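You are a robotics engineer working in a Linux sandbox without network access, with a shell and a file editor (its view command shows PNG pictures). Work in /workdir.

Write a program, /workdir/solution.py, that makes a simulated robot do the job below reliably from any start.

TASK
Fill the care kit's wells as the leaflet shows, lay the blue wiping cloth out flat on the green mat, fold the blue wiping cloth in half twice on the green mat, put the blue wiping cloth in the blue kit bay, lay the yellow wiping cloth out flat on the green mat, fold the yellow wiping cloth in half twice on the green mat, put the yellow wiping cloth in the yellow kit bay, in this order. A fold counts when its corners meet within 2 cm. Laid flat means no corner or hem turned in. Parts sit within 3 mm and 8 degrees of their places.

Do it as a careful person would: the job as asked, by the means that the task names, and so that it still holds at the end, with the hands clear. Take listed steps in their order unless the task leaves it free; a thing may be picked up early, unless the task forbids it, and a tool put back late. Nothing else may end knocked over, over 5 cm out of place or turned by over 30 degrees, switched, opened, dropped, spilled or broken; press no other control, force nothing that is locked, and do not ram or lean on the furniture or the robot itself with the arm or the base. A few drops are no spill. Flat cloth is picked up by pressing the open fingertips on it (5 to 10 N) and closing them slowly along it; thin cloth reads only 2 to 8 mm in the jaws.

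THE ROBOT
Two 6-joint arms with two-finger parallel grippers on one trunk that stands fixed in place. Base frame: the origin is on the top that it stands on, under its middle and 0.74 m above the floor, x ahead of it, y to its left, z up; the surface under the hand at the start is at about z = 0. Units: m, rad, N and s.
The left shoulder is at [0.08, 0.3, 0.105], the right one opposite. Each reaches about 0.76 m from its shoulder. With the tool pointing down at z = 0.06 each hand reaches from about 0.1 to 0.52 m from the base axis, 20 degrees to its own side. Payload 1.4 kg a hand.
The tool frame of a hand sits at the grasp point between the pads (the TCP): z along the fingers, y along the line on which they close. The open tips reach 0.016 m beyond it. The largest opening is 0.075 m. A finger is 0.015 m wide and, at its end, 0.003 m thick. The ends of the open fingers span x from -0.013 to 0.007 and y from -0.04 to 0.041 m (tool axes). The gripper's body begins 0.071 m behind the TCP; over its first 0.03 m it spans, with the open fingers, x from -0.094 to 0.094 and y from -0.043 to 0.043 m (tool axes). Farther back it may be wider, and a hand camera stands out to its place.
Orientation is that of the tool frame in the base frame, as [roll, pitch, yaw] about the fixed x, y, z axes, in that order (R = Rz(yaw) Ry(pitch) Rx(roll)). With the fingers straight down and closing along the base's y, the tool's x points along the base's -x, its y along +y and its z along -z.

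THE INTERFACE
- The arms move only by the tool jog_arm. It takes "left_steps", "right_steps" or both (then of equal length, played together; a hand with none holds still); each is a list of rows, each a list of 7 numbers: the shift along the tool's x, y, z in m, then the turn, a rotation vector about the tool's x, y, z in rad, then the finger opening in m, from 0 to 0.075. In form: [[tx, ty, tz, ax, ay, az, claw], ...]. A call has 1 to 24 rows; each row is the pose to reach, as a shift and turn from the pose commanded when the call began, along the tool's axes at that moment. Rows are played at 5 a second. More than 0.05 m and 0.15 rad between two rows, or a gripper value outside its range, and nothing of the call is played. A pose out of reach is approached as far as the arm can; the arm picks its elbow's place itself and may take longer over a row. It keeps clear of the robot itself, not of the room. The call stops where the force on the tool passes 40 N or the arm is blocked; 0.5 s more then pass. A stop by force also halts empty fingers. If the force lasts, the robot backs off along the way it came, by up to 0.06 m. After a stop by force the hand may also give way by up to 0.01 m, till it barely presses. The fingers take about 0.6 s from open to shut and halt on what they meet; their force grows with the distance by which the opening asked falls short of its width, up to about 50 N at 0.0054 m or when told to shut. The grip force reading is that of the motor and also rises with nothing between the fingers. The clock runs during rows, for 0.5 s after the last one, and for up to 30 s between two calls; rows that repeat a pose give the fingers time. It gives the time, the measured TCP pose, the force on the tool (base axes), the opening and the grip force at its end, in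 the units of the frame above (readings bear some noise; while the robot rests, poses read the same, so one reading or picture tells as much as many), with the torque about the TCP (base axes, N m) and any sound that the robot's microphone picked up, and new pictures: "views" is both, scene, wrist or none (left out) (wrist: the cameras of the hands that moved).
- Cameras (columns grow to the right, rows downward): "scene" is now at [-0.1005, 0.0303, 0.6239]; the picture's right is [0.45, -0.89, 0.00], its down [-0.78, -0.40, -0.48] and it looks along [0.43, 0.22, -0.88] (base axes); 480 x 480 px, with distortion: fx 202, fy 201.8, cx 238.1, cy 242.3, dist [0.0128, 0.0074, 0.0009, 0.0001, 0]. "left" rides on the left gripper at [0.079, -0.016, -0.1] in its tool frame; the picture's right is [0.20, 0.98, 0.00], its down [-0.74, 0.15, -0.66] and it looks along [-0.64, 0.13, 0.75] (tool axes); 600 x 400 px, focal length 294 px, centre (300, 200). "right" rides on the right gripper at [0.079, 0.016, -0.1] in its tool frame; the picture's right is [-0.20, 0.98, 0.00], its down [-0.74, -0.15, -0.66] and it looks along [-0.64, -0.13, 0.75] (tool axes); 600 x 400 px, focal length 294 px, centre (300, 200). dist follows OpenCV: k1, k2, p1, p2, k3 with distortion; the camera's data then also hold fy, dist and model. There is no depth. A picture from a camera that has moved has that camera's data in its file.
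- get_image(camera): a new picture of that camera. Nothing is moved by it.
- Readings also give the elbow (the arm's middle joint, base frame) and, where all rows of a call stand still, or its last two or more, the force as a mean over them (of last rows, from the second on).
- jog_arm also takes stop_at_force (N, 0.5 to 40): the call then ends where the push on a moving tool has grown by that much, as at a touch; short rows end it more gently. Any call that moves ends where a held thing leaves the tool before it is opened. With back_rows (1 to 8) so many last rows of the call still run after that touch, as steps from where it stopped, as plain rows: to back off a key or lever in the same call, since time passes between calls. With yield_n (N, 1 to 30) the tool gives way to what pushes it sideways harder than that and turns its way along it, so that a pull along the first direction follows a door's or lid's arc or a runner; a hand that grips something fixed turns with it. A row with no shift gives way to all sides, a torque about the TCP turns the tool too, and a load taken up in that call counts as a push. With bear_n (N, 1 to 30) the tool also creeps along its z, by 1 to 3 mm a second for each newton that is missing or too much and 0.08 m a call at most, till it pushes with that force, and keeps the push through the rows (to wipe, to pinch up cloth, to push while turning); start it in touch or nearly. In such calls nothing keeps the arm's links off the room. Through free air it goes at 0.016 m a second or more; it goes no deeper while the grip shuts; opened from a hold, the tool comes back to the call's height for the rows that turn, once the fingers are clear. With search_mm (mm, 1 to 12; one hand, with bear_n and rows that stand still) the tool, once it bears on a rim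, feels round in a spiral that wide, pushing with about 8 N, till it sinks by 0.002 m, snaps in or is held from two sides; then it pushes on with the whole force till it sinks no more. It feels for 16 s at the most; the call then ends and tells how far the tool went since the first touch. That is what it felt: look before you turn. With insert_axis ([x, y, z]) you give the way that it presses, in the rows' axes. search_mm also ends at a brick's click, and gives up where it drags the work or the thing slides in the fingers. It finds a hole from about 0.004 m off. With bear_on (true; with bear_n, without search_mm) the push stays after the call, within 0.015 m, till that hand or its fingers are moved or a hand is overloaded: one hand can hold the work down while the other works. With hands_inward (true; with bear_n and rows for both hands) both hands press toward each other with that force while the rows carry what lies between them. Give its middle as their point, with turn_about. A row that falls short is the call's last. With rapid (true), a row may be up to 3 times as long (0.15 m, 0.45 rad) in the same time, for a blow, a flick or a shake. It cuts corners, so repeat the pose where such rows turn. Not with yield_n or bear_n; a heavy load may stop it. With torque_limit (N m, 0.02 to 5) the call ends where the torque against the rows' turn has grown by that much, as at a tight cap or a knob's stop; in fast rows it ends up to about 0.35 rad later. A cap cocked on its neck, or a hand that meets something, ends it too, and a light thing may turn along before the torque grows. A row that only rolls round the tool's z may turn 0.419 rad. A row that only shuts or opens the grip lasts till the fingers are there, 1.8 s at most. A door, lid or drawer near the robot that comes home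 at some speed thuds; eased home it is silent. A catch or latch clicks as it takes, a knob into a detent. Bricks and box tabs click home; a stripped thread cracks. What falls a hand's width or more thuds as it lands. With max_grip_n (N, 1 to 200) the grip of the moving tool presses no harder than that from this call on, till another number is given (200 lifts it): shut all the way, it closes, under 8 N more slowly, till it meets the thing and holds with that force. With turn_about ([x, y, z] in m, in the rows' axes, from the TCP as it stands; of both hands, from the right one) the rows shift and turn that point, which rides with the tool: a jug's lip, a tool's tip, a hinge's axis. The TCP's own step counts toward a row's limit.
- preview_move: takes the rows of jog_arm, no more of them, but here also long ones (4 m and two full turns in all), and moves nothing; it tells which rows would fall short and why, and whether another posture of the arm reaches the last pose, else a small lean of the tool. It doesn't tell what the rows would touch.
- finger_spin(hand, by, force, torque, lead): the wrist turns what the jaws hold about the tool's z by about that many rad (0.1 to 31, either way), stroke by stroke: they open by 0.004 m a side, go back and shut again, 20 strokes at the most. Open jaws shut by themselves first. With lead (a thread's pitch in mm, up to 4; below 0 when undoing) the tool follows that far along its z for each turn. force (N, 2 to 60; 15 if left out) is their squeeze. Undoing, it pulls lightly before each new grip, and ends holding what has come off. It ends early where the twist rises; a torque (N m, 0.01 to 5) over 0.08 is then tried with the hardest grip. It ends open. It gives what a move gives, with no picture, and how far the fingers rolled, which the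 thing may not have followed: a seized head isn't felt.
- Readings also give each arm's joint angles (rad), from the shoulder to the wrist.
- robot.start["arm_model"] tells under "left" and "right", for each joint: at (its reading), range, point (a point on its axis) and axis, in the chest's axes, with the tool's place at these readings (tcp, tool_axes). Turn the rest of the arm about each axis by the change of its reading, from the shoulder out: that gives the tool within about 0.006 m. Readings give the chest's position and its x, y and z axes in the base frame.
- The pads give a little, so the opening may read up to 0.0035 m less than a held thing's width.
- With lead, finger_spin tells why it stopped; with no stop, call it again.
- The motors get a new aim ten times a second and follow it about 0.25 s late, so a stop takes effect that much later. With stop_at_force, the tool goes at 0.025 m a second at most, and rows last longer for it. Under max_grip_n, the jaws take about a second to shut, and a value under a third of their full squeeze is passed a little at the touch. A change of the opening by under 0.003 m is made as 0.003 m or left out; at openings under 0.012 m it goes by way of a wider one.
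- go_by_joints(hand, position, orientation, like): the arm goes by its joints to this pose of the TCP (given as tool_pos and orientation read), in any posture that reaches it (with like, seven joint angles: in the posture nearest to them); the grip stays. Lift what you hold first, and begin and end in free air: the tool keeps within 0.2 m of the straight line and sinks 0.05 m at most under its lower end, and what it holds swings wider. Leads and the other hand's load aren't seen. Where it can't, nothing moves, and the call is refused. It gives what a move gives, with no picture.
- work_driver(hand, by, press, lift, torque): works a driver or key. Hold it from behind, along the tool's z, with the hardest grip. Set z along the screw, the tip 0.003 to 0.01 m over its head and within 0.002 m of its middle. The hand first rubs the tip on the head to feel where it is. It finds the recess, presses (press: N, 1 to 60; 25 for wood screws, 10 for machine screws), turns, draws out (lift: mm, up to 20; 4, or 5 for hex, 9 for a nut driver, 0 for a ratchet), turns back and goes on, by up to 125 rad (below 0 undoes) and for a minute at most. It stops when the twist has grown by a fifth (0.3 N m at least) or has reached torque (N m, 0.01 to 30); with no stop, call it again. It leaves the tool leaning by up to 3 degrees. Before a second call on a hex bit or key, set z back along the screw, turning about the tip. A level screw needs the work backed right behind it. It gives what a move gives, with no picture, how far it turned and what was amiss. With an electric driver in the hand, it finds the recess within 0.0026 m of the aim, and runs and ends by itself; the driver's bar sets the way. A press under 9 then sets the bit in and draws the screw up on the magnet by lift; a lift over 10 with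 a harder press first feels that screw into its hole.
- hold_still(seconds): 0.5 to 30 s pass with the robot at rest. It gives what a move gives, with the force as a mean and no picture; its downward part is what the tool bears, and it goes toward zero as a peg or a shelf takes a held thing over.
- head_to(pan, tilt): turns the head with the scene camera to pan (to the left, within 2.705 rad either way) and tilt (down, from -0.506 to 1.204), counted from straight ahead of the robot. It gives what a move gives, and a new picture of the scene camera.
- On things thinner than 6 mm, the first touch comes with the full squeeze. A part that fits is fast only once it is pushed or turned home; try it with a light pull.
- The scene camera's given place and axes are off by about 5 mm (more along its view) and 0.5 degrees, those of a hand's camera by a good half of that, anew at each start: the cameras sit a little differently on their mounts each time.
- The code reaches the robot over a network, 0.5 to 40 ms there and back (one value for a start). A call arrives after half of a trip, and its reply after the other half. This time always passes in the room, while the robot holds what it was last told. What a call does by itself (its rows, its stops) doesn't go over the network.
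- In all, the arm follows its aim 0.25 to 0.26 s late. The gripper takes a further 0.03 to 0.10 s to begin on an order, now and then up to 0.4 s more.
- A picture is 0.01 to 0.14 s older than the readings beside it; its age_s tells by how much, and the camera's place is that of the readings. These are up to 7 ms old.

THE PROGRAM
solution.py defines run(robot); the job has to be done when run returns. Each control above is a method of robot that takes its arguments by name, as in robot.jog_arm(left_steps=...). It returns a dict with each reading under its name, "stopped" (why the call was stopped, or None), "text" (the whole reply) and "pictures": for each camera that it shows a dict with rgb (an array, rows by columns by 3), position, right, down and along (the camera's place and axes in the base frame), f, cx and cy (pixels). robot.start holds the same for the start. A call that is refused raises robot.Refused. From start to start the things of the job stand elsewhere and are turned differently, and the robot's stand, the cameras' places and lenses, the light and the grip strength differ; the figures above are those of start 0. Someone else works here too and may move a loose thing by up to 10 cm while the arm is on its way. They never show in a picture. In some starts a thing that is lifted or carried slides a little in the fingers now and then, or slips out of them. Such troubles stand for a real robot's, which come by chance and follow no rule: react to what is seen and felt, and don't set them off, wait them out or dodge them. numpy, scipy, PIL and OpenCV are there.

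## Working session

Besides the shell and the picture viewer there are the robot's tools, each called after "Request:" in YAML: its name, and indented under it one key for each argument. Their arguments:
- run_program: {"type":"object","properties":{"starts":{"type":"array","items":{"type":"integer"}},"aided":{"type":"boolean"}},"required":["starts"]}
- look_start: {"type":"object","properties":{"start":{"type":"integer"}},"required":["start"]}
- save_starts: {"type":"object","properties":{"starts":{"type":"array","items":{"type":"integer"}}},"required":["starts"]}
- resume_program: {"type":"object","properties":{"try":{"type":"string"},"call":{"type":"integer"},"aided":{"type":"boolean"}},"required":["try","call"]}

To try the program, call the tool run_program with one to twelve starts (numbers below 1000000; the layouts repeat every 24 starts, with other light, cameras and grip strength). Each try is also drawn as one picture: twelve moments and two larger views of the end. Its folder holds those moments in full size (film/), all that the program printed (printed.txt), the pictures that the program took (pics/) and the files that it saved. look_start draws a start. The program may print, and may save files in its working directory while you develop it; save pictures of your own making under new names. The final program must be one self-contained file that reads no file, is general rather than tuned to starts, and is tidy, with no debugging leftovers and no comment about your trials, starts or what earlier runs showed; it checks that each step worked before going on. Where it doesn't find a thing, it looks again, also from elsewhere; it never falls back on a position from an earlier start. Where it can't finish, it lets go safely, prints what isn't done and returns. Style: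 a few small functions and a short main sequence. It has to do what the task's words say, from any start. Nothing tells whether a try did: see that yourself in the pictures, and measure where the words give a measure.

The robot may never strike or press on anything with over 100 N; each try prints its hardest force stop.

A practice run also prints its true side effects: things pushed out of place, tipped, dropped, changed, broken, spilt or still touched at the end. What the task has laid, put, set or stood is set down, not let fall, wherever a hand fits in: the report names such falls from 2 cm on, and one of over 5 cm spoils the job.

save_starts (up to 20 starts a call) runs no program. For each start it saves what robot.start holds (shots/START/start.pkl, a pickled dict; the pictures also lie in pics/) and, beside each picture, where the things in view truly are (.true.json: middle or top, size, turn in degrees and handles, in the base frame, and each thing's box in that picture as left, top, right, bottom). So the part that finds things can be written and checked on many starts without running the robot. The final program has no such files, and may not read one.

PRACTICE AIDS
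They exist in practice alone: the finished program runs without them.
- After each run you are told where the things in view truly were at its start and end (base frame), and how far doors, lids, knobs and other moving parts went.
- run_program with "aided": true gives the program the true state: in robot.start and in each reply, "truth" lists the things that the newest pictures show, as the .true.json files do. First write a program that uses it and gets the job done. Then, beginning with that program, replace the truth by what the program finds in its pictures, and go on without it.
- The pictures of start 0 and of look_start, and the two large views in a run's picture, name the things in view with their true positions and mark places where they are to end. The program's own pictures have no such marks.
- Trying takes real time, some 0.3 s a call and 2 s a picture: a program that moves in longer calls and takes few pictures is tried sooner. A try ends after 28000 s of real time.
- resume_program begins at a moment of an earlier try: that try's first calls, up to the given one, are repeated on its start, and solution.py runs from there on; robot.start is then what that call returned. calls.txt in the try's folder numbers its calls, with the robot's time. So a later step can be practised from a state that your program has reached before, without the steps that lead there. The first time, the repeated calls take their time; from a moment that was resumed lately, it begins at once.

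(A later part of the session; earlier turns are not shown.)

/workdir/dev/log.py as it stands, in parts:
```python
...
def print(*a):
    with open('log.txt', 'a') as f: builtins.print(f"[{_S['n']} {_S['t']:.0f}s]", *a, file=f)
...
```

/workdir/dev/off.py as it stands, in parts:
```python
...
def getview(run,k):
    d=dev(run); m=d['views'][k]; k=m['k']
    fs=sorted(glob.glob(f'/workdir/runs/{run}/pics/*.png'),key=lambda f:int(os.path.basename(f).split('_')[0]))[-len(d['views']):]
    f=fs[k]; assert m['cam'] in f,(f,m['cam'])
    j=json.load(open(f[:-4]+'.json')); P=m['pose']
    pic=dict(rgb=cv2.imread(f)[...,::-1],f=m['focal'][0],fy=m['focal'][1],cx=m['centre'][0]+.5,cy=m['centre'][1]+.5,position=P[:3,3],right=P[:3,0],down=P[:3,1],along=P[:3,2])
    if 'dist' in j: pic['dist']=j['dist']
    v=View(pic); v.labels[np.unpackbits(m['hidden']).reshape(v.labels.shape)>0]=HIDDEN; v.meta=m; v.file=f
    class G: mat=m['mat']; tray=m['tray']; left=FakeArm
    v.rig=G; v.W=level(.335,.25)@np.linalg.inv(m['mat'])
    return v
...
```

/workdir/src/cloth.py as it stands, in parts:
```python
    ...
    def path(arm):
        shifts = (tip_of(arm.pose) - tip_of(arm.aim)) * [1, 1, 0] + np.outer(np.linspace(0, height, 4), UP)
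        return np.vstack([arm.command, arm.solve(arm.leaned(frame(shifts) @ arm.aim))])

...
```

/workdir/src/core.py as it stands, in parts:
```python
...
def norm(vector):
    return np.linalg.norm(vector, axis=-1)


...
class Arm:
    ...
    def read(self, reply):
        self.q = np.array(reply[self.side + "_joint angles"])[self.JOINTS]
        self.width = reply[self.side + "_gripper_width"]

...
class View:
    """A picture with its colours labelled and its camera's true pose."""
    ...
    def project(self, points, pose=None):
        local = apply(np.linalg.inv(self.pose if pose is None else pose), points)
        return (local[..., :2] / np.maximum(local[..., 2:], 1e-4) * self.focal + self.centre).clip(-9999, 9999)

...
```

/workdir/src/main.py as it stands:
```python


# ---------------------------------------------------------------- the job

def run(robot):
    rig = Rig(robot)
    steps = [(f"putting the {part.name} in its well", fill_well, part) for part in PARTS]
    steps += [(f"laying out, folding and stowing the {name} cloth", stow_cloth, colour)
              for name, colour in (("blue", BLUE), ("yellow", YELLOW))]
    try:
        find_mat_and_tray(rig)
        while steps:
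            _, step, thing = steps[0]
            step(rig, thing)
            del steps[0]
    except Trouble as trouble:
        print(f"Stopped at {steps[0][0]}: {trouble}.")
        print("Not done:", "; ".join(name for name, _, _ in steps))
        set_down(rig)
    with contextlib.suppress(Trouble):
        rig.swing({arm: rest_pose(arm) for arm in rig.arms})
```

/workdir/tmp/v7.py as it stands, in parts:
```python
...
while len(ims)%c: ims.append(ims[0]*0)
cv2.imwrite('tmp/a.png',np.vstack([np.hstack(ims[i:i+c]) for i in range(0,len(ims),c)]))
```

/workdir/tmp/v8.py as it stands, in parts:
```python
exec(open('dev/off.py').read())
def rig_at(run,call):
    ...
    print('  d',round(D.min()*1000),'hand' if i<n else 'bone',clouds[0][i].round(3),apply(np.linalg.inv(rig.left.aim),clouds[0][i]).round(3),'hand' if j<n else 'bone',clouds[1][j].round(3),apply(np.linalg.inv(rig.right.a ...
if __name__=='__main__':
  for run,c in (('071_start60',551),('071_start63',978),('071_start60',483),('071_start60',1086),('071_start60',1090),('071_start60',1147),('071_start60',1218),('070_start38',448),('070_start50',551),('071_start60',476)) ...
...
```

```bash
cd /workdir; cat src/core.py src/parts.py src/cloth.py src/main.py > solution.py; python3 -c "import solution"; python3 -m pyflakes solution.py 2>&1 | head; wc -l solution.py; cp -r src src_bak_072; cp solution.py tmp/sol072.py; head -c 900 runs/071_start55/calls.txt; ls runs/071_start55 | head -20
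```

```text
python3.13: No module named pyflakes
1718 solution.py
1 1.1 s head_to
2 2.4 s jog_arm
3 4.5 s jog_arm
4 4.6 s get_image
5 8.7 s jog_arm
6 8.7 s get_image
7 9.6 s jog_arm
8 13.9 s jog_arm
9 13.9 s get_image
10 16.5 s jog_arm
11 16.5 s get_image
12 20.1 s jog_arm
13 20.1 s get_image
14 21.5 s jog_arm
15 22.2 s jog_arm
16 24.0 s jog_arm
17 24.0 s get_image
18 27.2 s jog_arm
19 30.3 s jog_arm
20 30.3 s get_image
21 31.6 s jog_arm
22 32.3 s jog_arm
23 33.0 s jog_arm
24 33.8 s jog_arm
25 34.5 s jog_arm
26 35.6 s jog_arm
27 36.7 s jog_arm
28 37.5 s jog_arm
29 38.4 s jog_arm
30 40.1 s jog_arm
31 40.8 s jog_arm
32 44.4 s jog_arm
33 44.4 s get_image
34 47.3 s jog_arm
35 47.3 s get_image
36 51.7 s jog_arm
37 51.7 s get_image
38 53.0 s jog_arm
39 53.8 s jog_arm
40 55.8 s jog_arm
41 55.8 s get_image
42 60.3 s jog_arm
43 64.4 s jog_arm
44 64.4 s get_image
45 65.8 s jog_arm
46 66.5 s jog_arm
47 67.3 s jog_arm
48 68.1 s jog_arm
49 69.2 s jog_arm
50 70.3 s calls.txt
dev.pkl
film
film.png
log.txt
pics
printed.txt
solution.py
top_0217.png
top_0265.png
top_0281.png
top_0300.png
top_0348.png
top_0366.png
top_0398.png
top_0435.png
top_0483.png
top_0511.png
top_0553.png
top_0587.png
```

Request:
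run_program:
  starts: [100,101,102,103,104,105,106,107,108,109,110,111]

```text
start 100: the program ran to its end; ended at 1216 s after 821 calls; force stops 0; side effects: none; picture: runs/072_start100/film.png
truly, at the start (base frame, m): cleaner bottle middle [0.238, 0.37, 0.057], turned 83.0 degrees; defoamer bottle middle [0.231, 0.2, 0.045], turned 110.0 degrees; test strip tube middle [0.35, 0.269, 0.039], turned 76.0 degrees; grease pot middle [0.343, 0.39, 0.024], turned 75.0 degrees; drain stopper middle [0.314, 0.177, 0.022], turned 109.0 degrees; fuse case middle [0.286, 0.247, 0.025], turned 95.0 degrees; hand brush middle [0.186, 0.109, 0.024], turned 96.0 degrees; wiping cloth middle [0.378, -0.049, 0.019], its own corners [[0.423, -0.158, 0.024], [0.366, -0.081, 0.001], [0.276, 0.072, 0.003], [0.41, -0.138, 0.039]], 25% lying open; green mat top [0.335, 0.25, 0.002], turned 90.0 degrees; blue kit bay top [0.412, 0.555, 0.004], turned 90.0 degrees; wiping cloth middle [0.166, -0.065, 0.016], its own corners [[0.281, -0.098, 0.003], [0.185, -0.076, 0.001], [0.16, 0.085, 0.011], [0.046, -0.073, 0.003]], 30% lying open; yellow kit bay top [0.218, 0.555, 0.004], turned 90.0 degrees; care kit tray middle [0.315, 0.597, 0.012], turned 90.0 degrees
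truly, at the end (base frame, m): cleaner bottle middle [0.152, 0.697, 0.059], turned 123.0 degrees; defoamer bottle middle [0.21, 0.697, 0.047], turned 140.0 degrees; test strip tube middle [0.262, 0.696, 0.041], turned 146.0 degrees; grease pot middle [0.32, 0.696, 0.026], turned 96.0 degrees; drain stopper middle [0.385, 0.697, 0.024], turned 169.0 degrees; fuse case middle [0.439, 0.697, 0.027], turned 92.0 degrees; hand brush middle [0.487, 0.697, 0.026], turned 90.0 degrees; wiping cloth middle [0.397, 0.542, 0.013], its own corners [[0.447, 0.461, 0.016], [0.438, 0.465, 0.017], [0.439, 0.459, 0.028], [0.443, 0.463, 0.028]], 25% lying open; green mat top [0.335, 0.25, 0.002], turned 90.0 degrees; blue kit bay top [0.412, 0.555, 0.004], turned 90.0 degrees; wiping cloth middle [0.207, 0.553, 0.008], its own corners [[0.266, 0.479, 0.007], [0.277, 0.478, 0.009], [0.274, 0.479, 0.011], [0.269, 0.478, 0.005]], 26% lying open; yellow kit bay top [0.218, 0.555, 0.004], turned 90.0 degrees; care kit tray middle [0.315, 0.597, 0.012], turned 90.0 degrees; leaflet middle [-0.025, 0.617, 0.133], turned 94.0 degrees

start 101: the program ran to its end; ended at 4522 s after 2957 calls; force stops 0; side effects: none; picture: runs/072_start101/film.png
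truly, at the start (base frame, m): defoamer bottle middle [0.2, 0.185, 0.045], turned 78.0 degrees; test strip tube middle [0.28, 0.306, 0.039], turned 89.0 degrees; grease pot middle [0.379, 0.391, 0.024], turned 97.0 degrees; drain stopper middle [0.392, 0.202, 0.022], turned 77.0 degrees; fuse case middle [0.355, 0.277, 0.025], turned 87.0 degrees; hand brush middle [0.359, 0.117, 0.024], turned 73.0 degrees; wiping cloth middle [0.378, -0.049, 0.019], its own corners [[0.423, -0.158, 0.024], [0.366, -0.081, 0.001], [0.276, 0.072, 0.003], [0.41, -0.138, 0.039]], 25% lying open; green mat top [0.335, 0.25, 0.002], turned 90.0 degrees; blue kit bay top [0.412, 0.555, 0.004], turned 90.0 degrees; wiping cloth middle [0.166, -0.065, 0.016], its own corners [[0.281, -0.098, 0.003], [0.185, -0.076, 0.001], [0.16, 0.085, 0.011], [0.046, -0.073, 0.003]], 30% lying open; yellow kit bay top [0.218, 0.555, 0.004], turned 90.0 degrees; care kit tray middle [0.315, 0.597, 0.012], turned 90.0 degrees
truly, at the end (base frame, m): fuse case middle [0.439, 0.696, 0.027], turned 90.0 degrees; wiping cloth middle [0.404, 0.539, 0.009], its own corners [[0.45, 0.46, 0.027], [0.452, 0.463, 0.028], [0.454, 0.464, 0.028], [0.463, 0.461, 0.01]], 26% lying open; green mat top [0.335, 0.25, 0.002], turned 90.0 degrees; blue kit bay top [0.412, 0.555, 0.004], turned 90.0 degrees; wiping cloth middle [0.302, 0.248, 0.007], its own corners [[0.377, 0.074, 0.003], [0.471, 0.355, 0.006], [0.207, 0.398, 0.003], [0.216, 0.131, 0.004]], 77% lying open; care kit tray middle [0.315, 0.597, 0.012], turned 90.0 degrees; leaflet middle [-0.006, 0.65, 0.133], turned 89.0 degrees
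Laying the cloth out again: the robot cut a move short.
Laying the cloth out again: the robot cut a move short.
Laying the cloth out again: its corners would not meet.
Laying the cloth out again: its corners would not meet.
Laying the cloth out again: its corners would not meet.
Laying the cloth out again: the fold has not come out square.
Laying the cloth out again: its corners would not meet.
Laying the cloth out again: its corners would not meet.
Laying the cloth out again: the right hand holds no cloth.
Laying the cloth out again: the right hand holds no cloth.
Laying the cloth out again: the robot cut a move short.
Laying the cloth out again: its corners would not meet.
Stopped at laying out, folding and stowing the yellow cloth: it would not lie flat and stay folded.
Not done: laying out, folding and stowing the yellow cloth

start 102: the program ran to its end; ended at 1603 s after 1018 calls; force stops 0; side effects: none; picture: runs/072_start102/film.png
truly, at the start (base frame, m): cleaner bottle middle [0.202, 0.371, 0.057], turned 92.0 degrees; defoamer bottle middle [0.228, 0.193, 0.045], turned 60.0 degrees; test strip tube middle [0.27, 0.399, 0.039], turned 93.0 degrees; grease pot middle [0.363, 0.4, 0.024], turned 74.0 degrees; drain stopper middle [0.39, 0.274, 0.022], turned 85.0 degrees; fuse case middle [0.257, 0.273, 0.025], turned 90.0 degrees; hand brush middle [0.381, 0.109, 0.024], turned 56.0 degrees; wiping cloth middle [0.378, -0.049, 0.019], its own corners [[0.423, -0.158, 0.024], [0.366, -0.081, 0.001], [0.276, 0.072, 0.003], [0.41, -0.138, 0.039]], 25% lying open; green mat top [0.335, 0.25, 0.002], turned 90.0 degrees; blue kit bay top [0.412, 0.555, 0.004], turned 90.0 degrees; wiping cloth middle [0.166, -0.065, 0.016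], its own corners [[0.281, -0.098, 0.003], [0.185, -0.076, 0.001], [0.16, 0.085, 0.011], [0.046, -0.073, 0.003]], 30% lying open; yellow kit bay top [0.218, 0.555, 0.004], turned 90.0 degrees; care kit tray middle [0.315, 0.597, 0.012], turned 90.0 degrees; leaflet middle [-0.051, 0.698, 0.133], turned 81.0 degrees
truly, at the end (base frame, m): cleaner bottle middle [0.152, 0.696, 0.059], turned 113.0 degrees; defoamer bottle middle [0.211, 0.697, 0.047], turned 87.0 degrees; test strip tube middle [0.262, 0.697, 0.041], turned 93.0 degrees; grease pot middle [0.321, 0.696, 0.026], turned 94.0 degrees; drain stopper middle [0.386, 0.698, 0.024], turned 114.0 degrees; fuse case middle [0.439, 0.697, 0.027], turned 91.0 degrees; hand brush middle [0.488, 0.696, 0.026], turned 90.0 degrees; wiping cloth middle [0.396, 0.536, 0.009], its own corners [[0.436, 0.458, 0.035], [0.441, 0.459, 0.03], [0.443, 0.469, 0.034], [0.441, 0.459, 0.033]], 25% lying open; green mat top [0.335, 0.25, 0.002], turned 90.0 degrees; blue kit bay top [0.412, 0.555, 0.004], turned 90.0 degrees; wiping cloth middle [0.207, 0.557, 0.01], its own corners [[0.274, 0.484, 0.009], [0.27, 0.474, 0.011], [0.262, 0.481, 0.018], [0.261, 0.484, 0.015]], 26% lying open; yellow kit bay top [0.218, 0.555, 0.004], turned 90.0 degrees; care kit tray middle [0.315, 0.597, 0.012], turned 90.0 degrees
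Seeking the cleaner bottle again: stopped in row 5 (left hand): the held thing left the tool; the commanded pose is now the measured one.
Laying the cloth out again: stopped in row 12 (left hand): the held thing left the tool; the commanded pose is now the measured one.
Laying the cloth out again: stopped in row 4 (right hand): the held thing left the tool; the commanded pose is now the measured one.

start 103: the program ran to its end; ended at 2381 s after 1667 calls; force stops 0; side effects: none; picture: runs/072_start103/film.png
truly, at the start (base frame, m): cleaner bottle middle [0.239, 0.341, 0.057], turned 65.0 degrees; defoamer bottle middle [0.237, 0.204, 0.045], turned 78.0 degrees; test strip tube middle [0.347, 0.379, 0.039], turned 79.0 degrees; grease pot middle [0.364, 0.294, 0.024], turned 70.0 degrees; drain stopper middle [0.373, 0.215, 0.022], turned 78.0 degrees; fuse case middle [0.293, 0.231, 0.025], turned 115.0 degrees; hand brush middle [0.208, 0.138, 0.024], turned 114.0 degrees; wiping cloth middle [0.378, -0.049, 0.019], its own corners [[0.423, -0.158, 0.024], [0.366, -0.081, 0.001], [0.276, 0.072, 0.003], [0.41, -0.138, 0.039]], 25% lying open; blue kit bay top [0.412, 0.555, 0.004], turned 90.0 degrees; wiping cloth middle [0.166, -0.065, 0.016], its own corners [[0.281, -0.098, 0.003], [0.185, -0.076, 0.001], [0.16, 0.085, 0.011], [0.046, -0.073, 0.003]], 30% lying open; yellow kit bay top [0.218, 0.555, 0.004], turned 90.0 degrees; care kit tray middle [0.315, 0.597, 0.012], turned 90.0 degrees
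truly, at the end (base frame, m): cleaner bottle middle [0.152, 0.696, 0.059], turned 115.0 degrees; defoamer bottle middle [0.211, 0.697, 0.047], turned 117.0 degrees; test strip tube middle [0.262, 0.696, 0.041], turned 87.0 degrees; grease pot middle [0.321, 0.696, 0.026], turned 103.0 degrees; drain stopper middle [0.386, 0.696, 0.024], turned 167.0 degrees; fuse case middle [0.439, 0.697, 0.027], turned 90.0 degrees; hand brush middle [0.487, 0.697, 0.026], turned 90.0 degrees; wiping cloth middle [0.425, 0.561, 0.008], its own corners [[0.498, 0.492, 0.012], [0.497, 0.501, 0.021], [0.501, 0.498, 0.006], [0.501, 0.5, 0.012]], 26% lying open; green mat top [0.335, 0.25, 0.002], turned 90.0 degrees; blue kit bay top [0.412, 0.555, 0.004], turned 90.0 degrees; wiping cloth middle [0.19, 0.533, 0.012], its own corners [[0.228, 0.452, 0.035], [0.233, 0.454, 0.033], [0.232, 0.457, 0.038], [0.226, 0.448, 0.028]], 24% lying open; yellow kit bay top [0.218, 0.555, 0.004], turned 90.0 degrees; care kit tray middle [0.315, 0.597, 0.012], turned 90.0 degrees; leaflet middle [-0.032, 0.679, 0.133], turned 88.0 degrees
Seeking the grease pot again: it is no longer where it was seen.
Laying the cloth out again: the second fold has a pleat in it.
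Laying the cloth out again: stopped in row 8 (left hand): the held thing left the tool; the commanded pose is now the measured one.

start 104: the program ran to its end; ended at 3160 s after 1991 calls; force stops 0; side effects: none; picture: runs/072_start104/film.png
truly, at the start (base frame, m): cleaner bottle middle [0.239, 0.323, 0.057], turned 85.0 degrees; defoamer bottle middle [0.219, 0.238, 0.045], turned 97.0 degrees; test strip tube middle [0.304, 0.307, 0.039], turned 105.0 degrees; grease pot middle [0.378, 0.359, 0.024], turned 119.0 degrees; drain stopper middle [0.439, 0.16, 0.022], turned 70.0 degrees; fuse case middle [0.411, 0.249, 0.025], turned 114.0 degrees; hand brush middle [0.323, 0.162, 0.024], turned 79.0 degrees; wiping cloth middle [0.378, -0.049, 0.019], its own corners [[0.423, -0.158, 0.024], [0.366, -0.081, 0.001], [0.276, 0.072, 0.003], [0.41, -0.138, 0.039]], 25% lying open; green mat top [0.335, 0.25, 0.002], turned 90.0 degrees; blue kit bay top [0.412, 0.555, 0.004], turned 90.0 degrees; wiping cloth middle [0.166, -0.065, 0.016], its own corners [[0.281, -0.098, 0.003], [0.185, -0.076, 0.001], [0.16, 0.085, 0.011], [0.046, -0.073, 0.003]], 30% lying open; yellow kit bay top [0.218, 0.555, 0.004], turned 90.0 degrees; care kit tray middle [0.315, 0.597, 0.012], turned 90.0 degrees
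truly, at the end (base frame, m): cleaner bottle middle [0.151, 0.696, 0.059], turned 135.0 degrees; defoamer bottle middle [0.211, 0.696, 0.047], turned 106.0 degrees; test strip tube middle [0.262, 0.696, 0.041], turned 136.0 degrees; grease pot middle [0.321, 0.696, 0.026], turned 149.0 degrees; drain stopper middle [0.386, 0.696, 0.024], turned 130.0 degrees; fuse case middle [0.439, 0.696, 0.027], turned 90.0 degrees; hand brush middle [0.487, 0.697, 0.026], turned 89.0 degrees; wiping cloth middle [0.419, 0.556, 0.009], its own corners [[0.489, 0.487, 0.006], [0.495, 0.491, 0.005], [0.49, 0.49, 0.018], [0.488, 0.487, 0.017]], 26% lying open; green mat top [0.335, 0.25, 0.002], turned 90.0 degrees; blue kit bay top [0.412, 0.555, 0.004], turned 90.0 degrees; wiping cloth middle [0.201, 0.535, 0.011], its own corners [[0.257, 0.466, 0.027], [0.247, 0.461, 0.031], [0.244, 0.461, 0.034], [0.257, 0.461, 0.021]], 25% lying open; yellow kit bay top [0.218, 0.555, 0.004], turned 90.0 degrees; care kit tray middle [0.315, 0.597, 0.012], turned 90.0 degrees; leaflet middle [-0.085, 0.63, 0.133], turned 88.0 degrees
Laying the cloth out again: its corners would not meet.
Laying the cloth out again: the right hand holds no cloth.
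Laying the cloth out again: the fold has not come out square.
Laying the cloth out again: the second fold has a pleat in it.
Laying the cloth out again: its corners would not meet.

start 105: the program ran to its end; ended at 1065 s after 700 calls; force stops 0; side effects: none; picture: runs/072_start105/film.png
truly, at the start (base frame, m): cleaner bottle middle [0.241, 0.387, 0.057], turned 71.0 degrees; defoamer bottle middle [0.204, 0.201, 0.045], turned 67.0 degrees; test strip tube middle [0.341, 0.293, 0.039], turned 94.0 degrees; grease pot middle [0.396, 0.358, 0.024], turned 66.0 degrees; drain stopper middle [0.383, 0.237, 0.022], turned 88.0 degrees; fuse case middle [0.238, 0.317, 0.025], turned 95.0 degrees; hand brush middle [0.386, 0.116, 0.024], turned 90.0 degrees; wiping cloth middle [0.378, -0.049, 0.019], its own corners [[0.423, -0.158, 0.024], [0.366, -0.081, 0.001], [0.276, 0.072, 0.003], [0.41, -0.138, 0.039]], 25% lying open; green mat top [0.335, 0.25, 0.002], turned 90.0 degrees; blue kit bay top [0.412, 0.555, 0.004], turned 90.0 degrees; wiping cloth middle [0.166, -0.065, 0.016], its own corners [[0.281, -0.098, 0.003], [0.185, -0.076, 0.001], [0.16, 0.085, 0.011], [0.046, -0.073, 0.003]], 30% lying open; yellow kit bay top [0.218, 0.555, 0.004], turned 90.0 degrees; care kit tray middle [0.315, 0.597, 0.012], turned 90.0 degrees
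truly, at the end (base frame, m): cleaner bottle middle [0.152, 0.696, 0.059], turned 117.0 degrees; defoamer bottle middle [0.211, 0.697, 0.047], turned 85.0 degrees; test strip tube middle [0.263, 0.697, 0.041], turned 124.0 degrees; grease pot middle [0.321, 0.696, 0.026], turned 96.0 degrees; drain stopper middle [0.386, 0.696, 0.024], turned 128.0 degrees; fuse case middle [0.44, 0.697, 0.027], turned 90.0 degrees; hand brush middle [0.488, 0.696, 0.026], turned 90.0 degrees; wiping cloth middle [0.421, 0.557, 0.008], its own corners [[0.497, 0.492, 0.009], [0.494, 0.487, 0.008], [0.493, 0.492, 0.019], [0.494, 0.493, 0.007]], 26% lying open; green mat top [0.335, 0.25, 0.002], turned 90.0 degrees; blue kit bay top [0.412, 0.555, 0.004], turned 90.0 degrees; wiping cloth middle [0.216, 0.55, 0.009], its own corners [[0.28, 0.48, 0.007], [0.28, 0.476, 0.005], [0.276, 0.47, 0.017], [0.275, 0.473, 0.013]], 25% lying open; yellow kit bay top [0.218, 0.555, 0.004], turned 90.0 degrees; care kit tray middle [0.315, 0.597, 0.012], turned 90.0 degrees

start 106: the program ran to its end; ended at 1468 s after 982 calls; force stops 0; side effects: none; picture: runs/072_start106/film.png
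truly, at the start (base frame, m): cleaner bottle middle [0.24, 0.381, 0.057], turned 94.0 degrees; defoamer bottle middle [0.247, 0.196, 0.045], turned 87.0 degrees; test strip tube middle [0.345, 0.381, 0.039], turned 108.0 degrees; grease pot middle [0.389, 0.294, 0.024], turned 62.0 degrees; drain stopper middle [0.231, 0.297, 0.022], turned 107.0 degrees; fuse case middle [0.317, 0.25, 0.025], turned 80.0 degrees; hand brush middle [0.376, 0.197, 0.024], turned 111.0 degrees; wiping cloth middle [0.378, -0.049, 0.019], its own corners [[0.423, -0.158, 0.024], [0.366, -0.081, 0.001], [0.276, 0.072, 0.003], [0.41, -0.138, 0.039]], 25% lying open; wiping cloth middle [0.166, -0.065, 0.016], its own corners [[0.281, -0.098, 0.003], [0.185, -0.076, 0.001], [0.16, 0.085, 0.011], [0.046, -0.073, 0.003]], 30% lying open; yellow kit bay top [0.218, 0.555, 0.004], turned 90.0 degrees; care kit tray middle [0.315, 0.597, 0.012], turned 90.0 degrees
truly, at the end (base frame, m): cleaner bottle middle [0.151, 0.696, 0.059], turned 143.0 degrees; defoamer bottle middle [0.211, 0.697, 0.047], turned 147.0 degrees; test strip tube middle [0.262, 0.697, 0.041], turned 118.0 degrees; grease pot middle [0.321, 0.696, 0.026], turned 103.0 degrees; drain stopper middle [0.386, 0.696, 0.024], turned 97.0 degrees; fuse case middle [0.439, 0.696, 0.027], turned 90.0 degrees; hand brush middle [0.487, 0.697, 0.026], turned 90.0 degrees; wiping cloth middle [0.421, 0.555, 0.008], its own corners [[0.49, 0.487, 0.007], [0.491, 0.485, 0.008], [0.497, 0.49, 0.013], [0.492, 0.486, 0.005]], 26% lying open; green mat top [0.335, 0.25, 0.002], turned 90.0 degrees; blue kit bay top [0.412, 0.555, 0.004], turned 90.0 degrees; wiping cloth middle [0.223, 0.564, 0.009], its own corners [[0.3, 0.501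, 0.005], [0.299, 0.503, 0.011], [0.303, 0.502, 0.013], [0.299, 0.503, 0.022]], 25% lying open; yellow kit bay top [0.218, 0.555, 0.004], turned 90.0 degrees; care kit tray middle [0.315, 0.597, 0.012], turned 90.0 degrees; leaflet middle [-0.022, 0.652, 0.133], turned 91.0 degrees
Laying the cloth out again: stopped in row 4 (right hand): the held thing left the tool; the commanded pose is now the measured one.
Laying the cloth out again: the right hand does not reach [ 0.17 -0.02  0.01].
Laying the cloth out again: the right hand does not reach [ 0.17 -0.02  0.01].
Laying the cloth out again: the right hand does not reach [ 0.17 -0.02  0.01].
Laying the cloth out again: stopped in row 5 (right hand): the held thing left the tool; the commanded pose is now the measured one.
Laying the cloth out again: the fold has not come out square.

start 107: the program ran to its end; ended at 3604 s after 2256 calls; force stops 0; side effects: none; picture: runs/072_start107/film.png
truly, at the start (base frame, m): cleaner bottle middle [0.221, 0.368, 0.057], turned 102.0 degrees; defoamer bottle middle [0.23, 0.115, 0.045], turned 75.0 degrees; test strip tube middle [0.367, 0.28, 0.039], turned 68.0 degrees; grease pot middle [0.382, 0.368, 0.024], turned 64.0 degrees; drain stopper middle [0.429, 0.234, 0.022], turned 75.0 degrees; fuse case middle [0.29, 0.229, 0.025], turned 103.0 degrees; hand brush middle [0.222, 0.221, 0.024], turned 119.0 degrees; wiping cloth middle [0.378, -0.049, 0.019], its own corners [[0.423, -0.158, 0.024], [0.366, -0.081, 0.001], [0.276, 0.072, 0.003], [0.41, -0.138, 0.039]], 25% lying open; green mat top [0.335, 0.25, 0.002], turned 90.0 degrees; blue kit bay top [0.412, 0.555, 0.004], turned 90.0 degrees; wiping cloth middle [0.166, -0.065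, 0.016], its own corners [[0.281, -0.098, 0.003], [0.185, -0.076, 0.001], [0.16, 0.085, 0.011], [0.046, -0.073, 0.003]], 30% lying open; yellow kit bay top [0.218, 0.555, 0.004], turned 90.0 degrees; care kit tray middle [0.315, 0.597, 0.012], turned 90.0 degrees
truly, at the end (base frame, m): cleaner bottle middle [0.152, 0.696, 0.059], turned 132.0 degrees; defoamer bottle middle [0.21, 0.697, 0.047], turned 155.0 degrees; test strip tube middle [0.261, 0.697, 0.041], turned 98.0 degrees; grease pot middle [0.321, 0.697, 0.026], turned 94.0 degrees; drain stopper middle [0.385, 0.697, 0.024], turned 115.0 degrees; fuse case middle [0.439, 0.697, 0.027], turned 92.0 degrees; hand brush middle [0.487, 0.697, 0.026], turned 90.0 degrees; wiping cloth middle [0.422, 0.554, 0.01], its own corners [[0.486, 0.476, 0.013], [0.49, 0.493, 0.008], [0.49, 0.496, 0.016], [0.487, 0.471, 0.006]], 27% lying open; green mat top [0.335, 0.25, 0.002], turned 90.0 degrees; blue kit bay top [0.412, 0.555, 0.004], turned 90.0 degrees; wiping cloth middle [0.214, 0.552, 0.01], its own corners [[0.278, 0.479, 0.011], [0.28, 0.48, 0.005], [0.284, 0.487, 0.026], [0.282, 0.483, 0.018]], 26% lying open; yellow kit bay top [0.218, 0.555, 0.004], turned 90.0 degrees; care kit tray middle [0.315, 0.597, 0.012], turned 90.0 degrees; leaflet middle [-0.053, 0.665, 0.133], turned 75.0 degrees
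Laying the cloth out again: the left hand holds no cloth.
Laying the cloth out again: the robot cut a move short.
Laying the cloth out again: the robot cut a move short.
Laying the cloth out again: the robot cut a move short.
Laying the cloth out again: its corners would not meet.
Laying the cloth out again: the second fold has a pleat in it.
Laying the cloth out again: its corners would not meet.
Laying the cloth out again: the right hand holds no cloth.
Laying the cloth out again: its corners would not meet.

start 108: the program ran to its end; ended at 1336 s after 841 calls; force stops 0; side effects: none; picture: runs/072_start108/film.png
truly, at the start (base frame, m): cleaner bottle middle [0.237, 0.323, 0.057], turned 104.0 degrees; defoamer bottle middle [0.231, 0.173, 0.045], turned 120.0 degrees; test strip tube middle [0.304, 0.337, 0.039], turned 88.0 degrees; grease pot middle [0.383, 0.36, 0.024], turned 110.0 degrees; drain stopper middle [0.397, 0.173, 0.022], turned 124.0 degrees; fuse case middle [0.282, 0.238, 0.025], turned 66.0 degrees; hand brush middle [0.229, 0.097, 0.024], turned 79.0 degrees; wiping cloth middle [0.378, -0.049, 0.019], its own corners [[0.423, -0.158, 0.024], [0.366, -0.081, 0.001], [0.276, 0.072, 0.003], [0.41, -0.138, 0.039]], 25% lying open; green mat top [0.335, 0.25, 0.002], turned 90.0 degrees; blue kit bay top [0.412, 0.555, 0.004], turned 90.0 degrees; wiping cloth middle [0.166, -0.065, 0.016], its own corners [[0.281, -0.098, 0.003], [0.185, -0.076, 0.001], [0.16, 0.085, 0.011], [0.046, -0.073, 0.003]], 30% lying open; yellow kit bay top [0.218, 0.555, 0.004], turned 90.0 degrees; care kit tray middle [0.315, 0.597, 0.012], turned 90.0 degrees
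truly, at the end (base frame, m): cleaner bottle middle [0.151, 0.696, 0.059], turned 154.0 degrees; defoamer bottle middle [0.211, 0.697, 0.047], turned 179.0 degrees; test strip tube middle [0.262, 0.696, 0.041], turned 108.0 degrees; grease pot middle [0.321, 0.696, 0.026], turned 130.0 degrees; drain stopper middle [0.386, 0.696, 0.024], turned 175.0 degrees; fuse case middle [0.439, 0.696, 0.027], turned 90.0 degrees; hand brush middle [0.487, 0.697, 0.026], turned 90.0 degrees; wiping cloth middle [0.413, 0.548, 0.008], its own corners [[0.476, 0.471, 0.01], [0.478, 0.475, 0.008], [0.482, 0.479, 0.014], [0.477, 0.472, 0.017]], 27% lying open; green mat top [0.335, 0.25, 0.002], turned 90.0 degrees; blue kit bay top [0.412, 0.555, 0.004], turned 90.0 degrees; wiping cloth middle [0.217, 0.552, 0.009], its own corners [[0.278, 0.473, 0.007], [0.289, 0.487, 0.012], [0.286, 0.476, 0.009], [0.282, 0.48, 0.006]], 25% lying open; yellow kit bay top [0.218, 0.555, 0.004], turned 90.0 degrees; care kit tray middle [0.315, 0.597, 0.012], turned 90.0 degrees

start 109: the program ran to its end; ended at 1286 s after 891 calls; force stops 0; side effects: none; picture: runs/072_start109/film.png
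truly, at the start (base frame, m): defoamer bottle middle [0.24, 0.149, 0.045], turned 72.0 degrees; test strip tube middle [0.397, 0.371, 0.039], turned 117.0 degrees; grease pot middle [0.332, 0.392, 0.024], turned 68.0 degrees; drain stopper middle [0.227, 0.22, 0.022], turned 117.0 degrees; fuse case middle [0.326, 0.24, 0.025], turned 125.0 degrees; hand brush middle [0.303, 0.144, 0.024], turned 109.0 degrees; wiping cloth middle [0.378, -0.049, 0.019], its own corners [[0.423, -0.158, 0.024], [0.366, -0.081, 0.001], [0.276, 0.072, 0.003], [0.41, -0.138, 0.039]], 25% lying open; green mat top [0.335, 0.25, 0.002], turned 90.0 degrees; blue kit bay top [0.412, 0.555, 0.004], turned 90.0 degrees; wiping cloth middle [0.166, -0.065, 0.016], its own corners [[0.281, -0.098, 0.003], [0.185, -0.076, 0.001], [0.16, 0.085, 0.011], [0.046, -0.073, 0.003]], 30% lying open; yellow kit bay top [0.218, 0.555, 0.004], turned 90.0 degrees; care kit tray middle [0.315, 0.597, 0.012], turned 90.0 degrees
truly, at the end (base frame, m): cleaner bottle middle [0.152, 0.696, 0.059], turned 137.0 degrees; defoamer bottle middle [0.211, 0.697, 0.047], turned 123.0 degrees; test strip tube middle [0.262, 0.697, 0.041], turned 137.0 degrees; grease pot middle [0.321, 0.696, 0.026], turned 90.0 degrees; drain stopper middle [0.386, 0.696, 0.024], turned 128.0 degrees; fuse case middle [0.439, 0.697, 0.027], turned 91.0 degrees; hand brush middle [0.486, 0.697, 0.026], turned 90.0 degrees; wiping cloth middle [0.422, 0.558, 0.009], its own corners [[0.494, 0.491, 0.015], [0.49, 0.494, 0.022], [0.496, 0.491, 0.006], [0.492, 0.49, 0.013]], 25% lying open; green mat top [0.335, 0.25, 0.002], turned 90.0 degrees; blue kit bay top [0.412, 0.555, 0.004], turned 90.0 degrees; wiping cloth middle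 [0.217, 0.557, 0.009], its own corners [[0.287, 0.486, 0.005], [0.281, 0.485, 0.013], [0.287, 0.486, 0.014], [0.283, 0.495, 0.026]], 25% lying open; yellow kit bay top [0.218, 0.555, 0.004], turned 90.0 degrees; care kit tray middle [0.315, 0.597, 0.012], turned 90.0 degrees; leaflet middle [-0.072, 0.635, 0.133], turned 103.0 degrees
Seeking the cleaner bottle again: stopped in row 6 (left hand): the held thing left the tool; the commanded pose is now the measured one.
Laying the cloth out again: the robot cut a move short.

start 110: the program ran to its end; ended at 1948 s after 1319 calls; force stops 0; side effects: none; picture: runs/072_start110/film.png
truly, at the start (base frame, m): cleaner bottle middle [0.357, 0.299, 0.057], turned 96.0 degrees; defoamer bottle middle [0.182, 0.178, 0.045], turned 90.0 degrees; test strip tube middle [0.283, 0.291, 0.039], turned 82.0 degrees; grease pot middle [0.281, 0.388, 0.024], turned 114.0 degrees; drain stopper middle [0.252, 0.151, 0.022], turned 113.0 degrees; fuse case middle [0.386, 0.374, 0.025], turned 84.0 degrees; hand brush middle [0.423, 0.165, 0.024], turned 85.0 degrees; wiping cloth middle [0.378, -0.049, 0.019], its own corners [[0.423, -0.158, 0.024], [0.366, -0.081, 0.001], [0.276, 0.072, 0.003], [0.41, -0.138, 0.039]], 25% lying open; green mat top [0.335, 0.25, 0.002], turned 90.0 degrees; blue kit bay top [0.412, 0.555, 0.004], turned 90.0 degrees; wiping cloth middle [0.166, -0.065, 0.016], its own corners [[0.281, -0.098, 0.003], [0.185, -0.076, 0.001], [0.16, 0.085, 0.011], [0.046, -0.073, 0.003]], 30% lying open; yellow kit bay top [0.218, 0.555, 0.004], turned 90.0 degrees; care kit tray middle [0.315, 0.597, 0.012], turned 90.0 degrees
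truly, at the end (base frame, m): cleaner bottle middle [0.151, 0.696, 0.059], turned 156.0 degrees; defoamer bottle middle [0.211, 0.697, 0.047], turned 123.0 degrees; test strip tube middle [0.262, 0.696, 0.041], turned 112.0 degrees; grease pot middle [0.32, 0.696, 0.026], turned 135.0 degrees; drain stopper middle [0.385, 0.697, 0.024], turned 174.0 degrees; fuse case middle [0.438, 0.696, 0.027], turned 90.0 degrees; hand brush middle [0.487, 0.697, 0.026], turned 90.0 degrees; wiping cloth middle [0.418, 0.554, 0.009], its own corners [[0.486, 0.484, 0.014], [0.492, 0.487, 0.015], [0.488, 0.481, 0.011], [0.493, 0.493, 0.009]], 26% lying open; green mat top [0.335, 0.25, 0.002], turned 90.0 degrees; blue kit bay top [0.412, 0.555, 0.004], turned 90.0 degrees; wiping cloth middle [0.219, 0.564, 0.009], its own corners [[0.294, 0.502, 0.005], [0.292, 0.5, 0.01], [0.3, 0.503, 0.007], [0.299, 0.509, 0.02]], 26% lying open; yellow kit bay top [0.218, 0.555, 0.004], turned 90.0 degrees; care kit tray middle [0.315, 0.597, 0.012], turned 90.0 degrees; leaflet middle [-0.04, 0.64, 0.133], turned 103.0 degrees
Laying the cloth out again: its corners would not meet.
Laying the cloth out again: the robot cut a move short.
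Laying the cloth out again: the robot cut a move short.
Laying the cloth out again: its corners would not meet.
Laying the cloth out again: the right hand holds no cloth.

start 111: the program ran to its end; ended at 2120 s after 1381 calls; force stops 0; side effects: none; picture: runs/072_start111/film.png
truly, at the start (base frame, m): cleaner bottle middle [0.228, 0.336, 0.057], turned 86.0 degrees; defoamer bottle middle [0.192, 0.179, 0.045], turned 91.0 degrees; test strip tube middle [0.298, 0.317, 0.039], turned 83.0 degrees; grease pot middle [0.303, 0.384, 0.024], turned 98.0 degrees; drain stopper middle [0.384, 0.236, 0.022], turned 78.0 degrees; fuse case middle [0.383, 0.306, 0.025], turned 87.0 degrees; hand brush middle [0.284, 0.115, 0.024], turned 71.0 degrees; wiping cloth middle [0.378, -0.049, 0.019], its own corners [[0.423, -0.158, 0.024], [0.366, -0.081, 0.001], [0.276, 0.072, 0.003], [0.41, -0.138, 0.039]], 25% lying open; green mat top [0.335, 0.25, 0.002], turned 90.0 degrees; blue kit bay top [0.412, 0.555, 0.004], turned 90.0 degrees; wiping cloth middle [0.166, -0.065, 0.016], its own corners [[0.281, -0.098, 0.003], [0.185, -0.076, 0.001], [0.16, 0.085, 0.011], [0.046, -0.073, 0.003]], 30% lying open; yellow kit bay top [0.218, 0.555, 0.004], turned 90.0 degrees; care kit tray middle [0.315, 0.597, 0.012], turned 90.0 degrees
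truly, at the end (base frame, m): defoamer bottle middle [0.211, 0.697, 0.047], turned 130.0 degrees; test strip tube middle [0.262, 0.697, 0.041], turned 113.0 degrees; grease pot middle [0.322, 0.697, 0.026], turned 88.0 degrees; drain stopper middle [0.386, 0.696, 0.024], turned 58.0 degrees; fuse case middle [0.439, 0.697, 0.027], turned 89.0 degrees; hand brush middle [0.487, 0.697, 0.026], turned 89.0 degrees; wiping cloth middle [0.419, 0.559, 0.008], its own corners [[0.493, 0.496, 0.006], [0.494, 0.495, 0.008], [0.499, 0.501, 0.017], [0.49, 0.493, 0.005]], 26% lying open; green mat top [0.335, 0.25, 0.002], turned 90.0 degrees; blue kit bay top [0.412, 0.555, 0.004], turned 90.0 degrees; wiping cloth middle [0.208, 0.543, 0.008], its own corners [[0.266, 0.469, 0.018], [0.262, 0.465, 0.018], [0.265, 0.461, 0.015], [0.265, 0.463, 0.012]], 26% lying open; yellow kit bay top [0.218, 0.555, 0.004], turned 90.0 degrees; care kit tray middle [0.315, 0.597, 0.012], turned 90.0 degrees; leaflet middle [-0.01, 0.689, 0.133], turned 86.0 degrees
Seeking the grease pot again: it is no longer where it was seen.
Seeking the hand brush again: it is no longer where it was seen.
Laying the cloth out again: the second fold has a pleat in it.
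Laying the cloth out again: the right hand holds no cloth.
Laying the cloth out again: the second fold has a pleat in it.
Laying the cloth out again: the robot cut a move short.
```

```bash
cd /workdir; cat > tmp/end072.py <<'EOF'
import numpy as np
E={100:([[0.447,0.461,0.016],[0.438,0.465,0.017],[0.439,0.459,0.028],[0.443,0.463,0.028]],[[0.266,0.479,0.007],[0.277,0.478,0.009],[0.274,0.479,0.011],[0.269,0.478,0.005]]),
101:([[0.45,0.46,0.027],[0.452,0.463,0.028],[0.454,0.464,0.028],[0.463,0.461,0.01]],),
102:([[0.436,0.458,0.035],[0.441,0.459,0.03],[0.443,0.469,0.034],[0.441,0.459,0.033]],[[0.274,0.484,0.009],[0.27,0.474,0.011],[0.262,0.481,0.018],[0.261,0.484,0.015]]),
103:([[0.498,0.492,0.012],[0.497,0.501,0.021],[0.501,0.498,0.006],[0.501,0.5,0.012]],[[0.228,0.452,0.035],[0.233,0.454,0.033],[0.232,0.457,0.038],[0.226,0.448,0.028]]),
104:([[0.489,0.487,0.006],[0.495,0.491,0.005],[0.49,0.49,0.018],[0.488,0.487,0.017]],[[0.257,0.466,0.027],[0.247,0.461,0.031],[0.244,0.461,0.034],[0.257,0.461,0.021]]),
105:([[0.497,0.492,0.009],[0.494,0.487,0.008],[0.493,0.492,0.019],[0.494,0.493,0.007]],[[0.28,0.48,0.007],[0.28,0.476,0.005],[0.276,0.47,0.017],[0.275,0.473,0.013]]),
106:([[0.49,0.487,0.007],[0.491,0.485,0.008],[0.497,0.49,0.013],[0.492,0.486,0.005]],[[0.3,0.501,0.005],[0.299,0.503,0.011],[0.303,0.502,0.013],[0.299,0.503,0.022]]),
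107:([[0.486,0.476,0.013],[0.49,0.493,0.008],[0.49,0.496,0.016],[0.487,0.471,0.006]],[[0.278,0.479,0.011],[0.28,0.48,0.005],[0.284,0.487,0.026],[0.282,0.483,0.018]]),
108:([[0.476,0.471,0.01],[0.478,0.475,0.008],[0.482,0.479,0.014],[0.477,0.472,0.017]],[[0.278,0.473,0.007],[0.289,0.487,0.012],[0.286,0.476,0.009],[0.282,0.48,0.006]]),
109:([[0.494,0.491,0.015],[0.49,0.494,0.022],[0.496,0.491,0.006],[0.492,0.49,0.013]],[[0.287,0.486,0.005],[0.281,0.485,0.013],[0.287,0.486,0.014],[0.283,0.495,0.026]]),
110:([[0.486,0.484,0.014],[0.492,0.487,0.015],[0.488,0.481,0.011],[0.493,0.493,0.009]],[[0.294,0.502,0.005],[0.292,0.5,0.01],[0.3,0.503,0.007],[0.299,0.509,0.02]]),
111:([[0.493,0.496,0.006],[0.494,0.495,0.008],[0.499,0.501,0.017],[0.49,0.493,0.005]],[[0.266,0.469,0.018],[0.262,0.465,0.018],[0.265,0.461,0.015],[0.265,0.463,0.012]])}
for k,v in E.items():
    s=''
    for c,bx in zip(v,(.412,.218)):
        c=np.array(c); D=c[:,None]-c; h=np.array([bx-.059,.555+.059]); d=h-c.mean(0)[:2]
        s+=f"  gap {np.linalg.norm(D[...,:2],axis=-1).max()*1e3:3.0f}/{np.linalg.norm(D,axis=-1).max()*1e3:3.0f} head {np.degrees(np.arctan2(d[1],d[0])):4.0f} len {np.linalg.norm(d)*1e3:4.0f} at {((c.mean(0)-[bx,.555,0])*1e3).round()}"
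    print(k,s)
EOF
python3 tmp/end072.py; ls runs/072_start103/film | head -20; ls runs/072_start103/pics | tail -6; cat dev/mont.py
```

```text
100   gap  10/ 15 head  120 len  176 at [ 30. -93.  22.]  gap  11/ 11 head  130 len  176 at [ 54. -77.   8.]
101   gap  13/ 21 head  124 len  183 at [ 43. -93.  23.]
102   gap  13/ 13 head  120 len  176 at [ 28. -94.  33.]  gap  13/ 15 head  129 len  171 at [ 49. -74.  13.]
103   gap   9/ 16 head  142 len  187 at [ 87. -57.  13.]  gap  11/ 15 head  114 len  176 at [  12. -102.   34.]
104   gap   8/ 14 head  138 len  186 at [ 79. -66.  12.]  gap  14/ 18 head  121 len  178 at [ 33. -93.  28.]
105   gap   6/ 12 head  139 len  187 at [ 83. -64.  11.]  gap  11/ 15 head  130 len  183 at [ 60. -80.  10.]
106   gap   8/ 10 head  138 len  189 at [ 81. -68.   8.]  gap   4/ 17 head  142 len  180 at [ 82. -53.  13.]
107   gap  25/ 27 head  136 len  188 at [ 76. -71.  11.]  gap  10/ 22 head  133 len  180 at [ 63. -73.  15.]
108   gap  10/ 11 head  132 len  188 at [ 66. -81.  12.]  gap  18/ 18 head  133 len  184 at [ 66. -76.   8.]
109   gap   7/ 17 head  139 len  186 at [ 81. -64.  14.]  gap  10/ 23 head  135 len  178 at [ 66. -67.  14.]
110   gap  13/ 13 head  137 len  187 at [ 78. -69.  12.]  gap  11/ 17 head  141 len  176 at [ 78. -52.  10.]
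111   gap  12/ 17 head  140 len  184 at [ 82. -59.   9.]  gap   8/  9 head  125 len  183 at [ 47. -91.  16.]
00_0s.png
01_39s.png
02_127s.png
03_198s.png
04_388s.png
05_619s.png
06_849s.png
07_1049s.png
08_1421s.png
09_1746s.png
10_2262s.png
11_2381s.png
994_left.json
994_left.png
996_left.json
996_left.png
998_left.json
998_left.png
#!/usr/bin/env python3
"""mont.py out cols scale files..."""
import sys,os
from PIL import Image,ImageDraw
out,cols,sc,*fs=sys.argv[1:]; cols=int(cols); sc=float(sc)
ims=[Image.open(f).convert('RGB') for f in fs]; ims=[i.resize((int(i.width*sc),int(i.height*sc)),Image.LANCZOS) for i in ims]
w=max(i.width for i in ims);h=max(i.height for i in ims)
M=Image.new('RGB',(w*min(cols,len(ims)),h*((len(ims)+cols-1)//cols)))
for k,(i,f) in enumerate(zip(ims,fs)):
    ImageDraw.Draw(i).text((3,3),os.path.basename(f)[:-4],fill=(255,0,0)); M.paste(i,(w*(k%cols),h*(k//cols)))
M.save(out)
```

View /workdir/runs/072_start103/film.png

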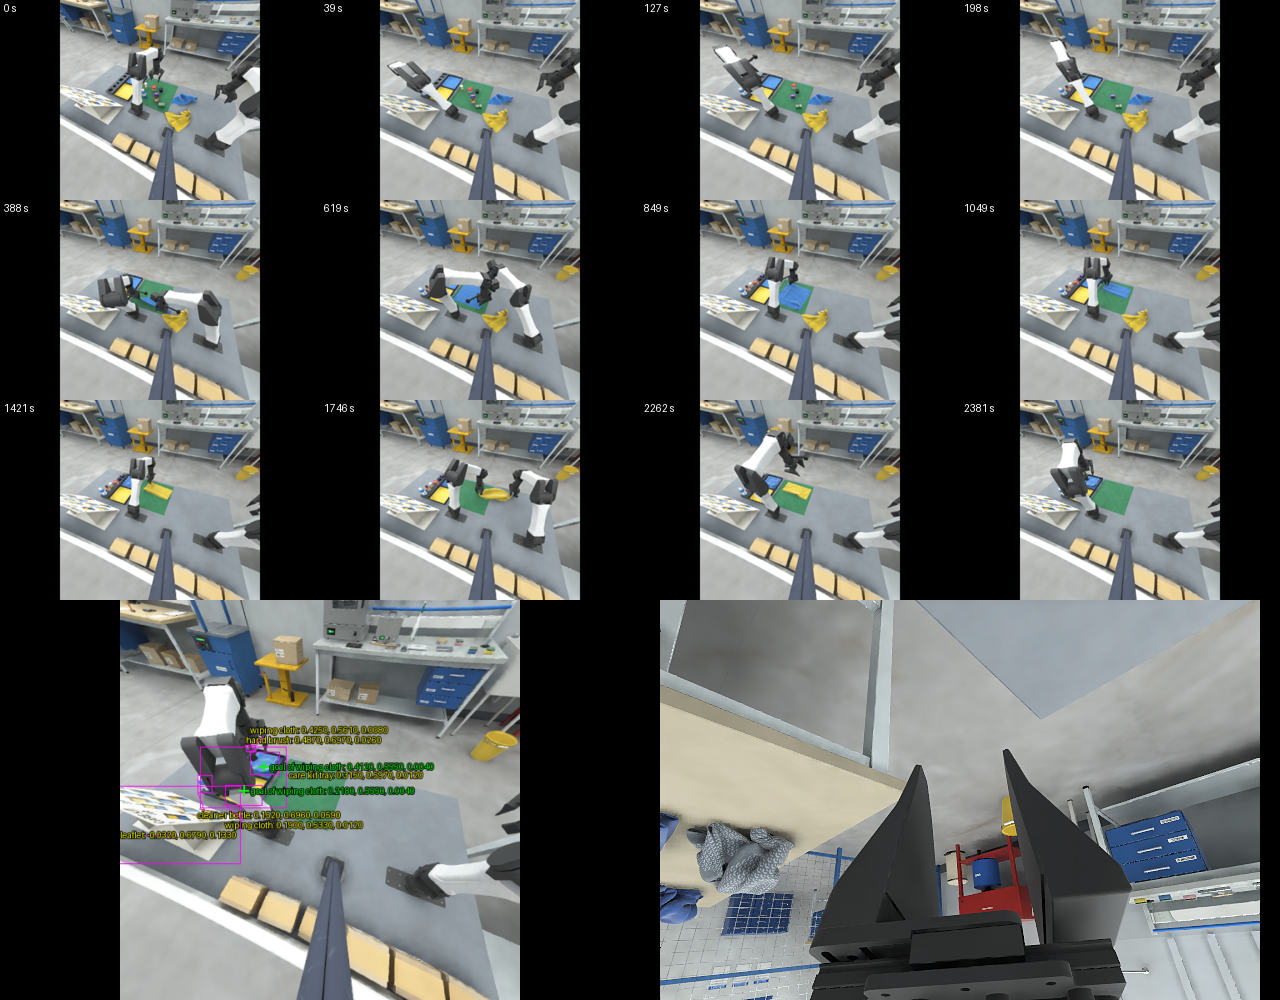

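```bash
cd /workdir
cat runs/072_start103/pics/998_left.json; echo; cat > tmp/b1.py <<'EOF'
exec(open('dev/off.py').read())
def pics(run): return sorted(glob.glob(f'runs/{run}/pics/*.png'),key=lambda f:int(os.path.basename(f).split('_')[0]))
def load(f):
    j=json.load(open(f[:-4]+'.json')); j['rgb']=cv2.imread(f)[...,::-1]; return View(j)
def top(v,c,half,px,z=.004):
    g=np.linspace(half,-half,px); P=np.stack(np.broadcast_arrays(c[0]+g[:,None],c[1]+g[None],z),-1)
    return cv2.remap(v.rgb,v.project(P).astype(np.float32),None,cv2.INTER_LINEAR).clip(0,255).astype(np.uint8)[...,::-1].copy()
def sheet(ims,c):
    ims=list(ims)
    while len(ims)%c: ims.append(ims[0]*0)
    cv2.imwrite('tmp/a.png',np.vstack([np.hstack(ims[i:i+c]) for i in range(0,len(ims),c)]))
if __name__=='__main__':
    ims=[]
    for s in range(int(sys.argv[2]),int(sys.argv[3])):
        f=pics(f'{sys.argv[1]}_start{s}')[-1]; v=load(f); im=top(v,(.315,.59),.22,400)[:,40:360].copy(); cv2.putText(im,str(s),(3,16),0,.6,(0,0,255),2); ims.append(im)
    sheet(ims,4)
EOF
python3 tmp/b1.py 072 100 112
```

```text
{"position": [0.2796, 0.0733, 0.4431], "right": [-0.902, -0.1567, -0.4023], "down": [-0.2919, 0.908, 0.3008], "along": [0.3181, 0.3887, -0.8647], "f": 294.2, "cx": 300.0, "cy": 200.0, "age_s": 0.035}
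```

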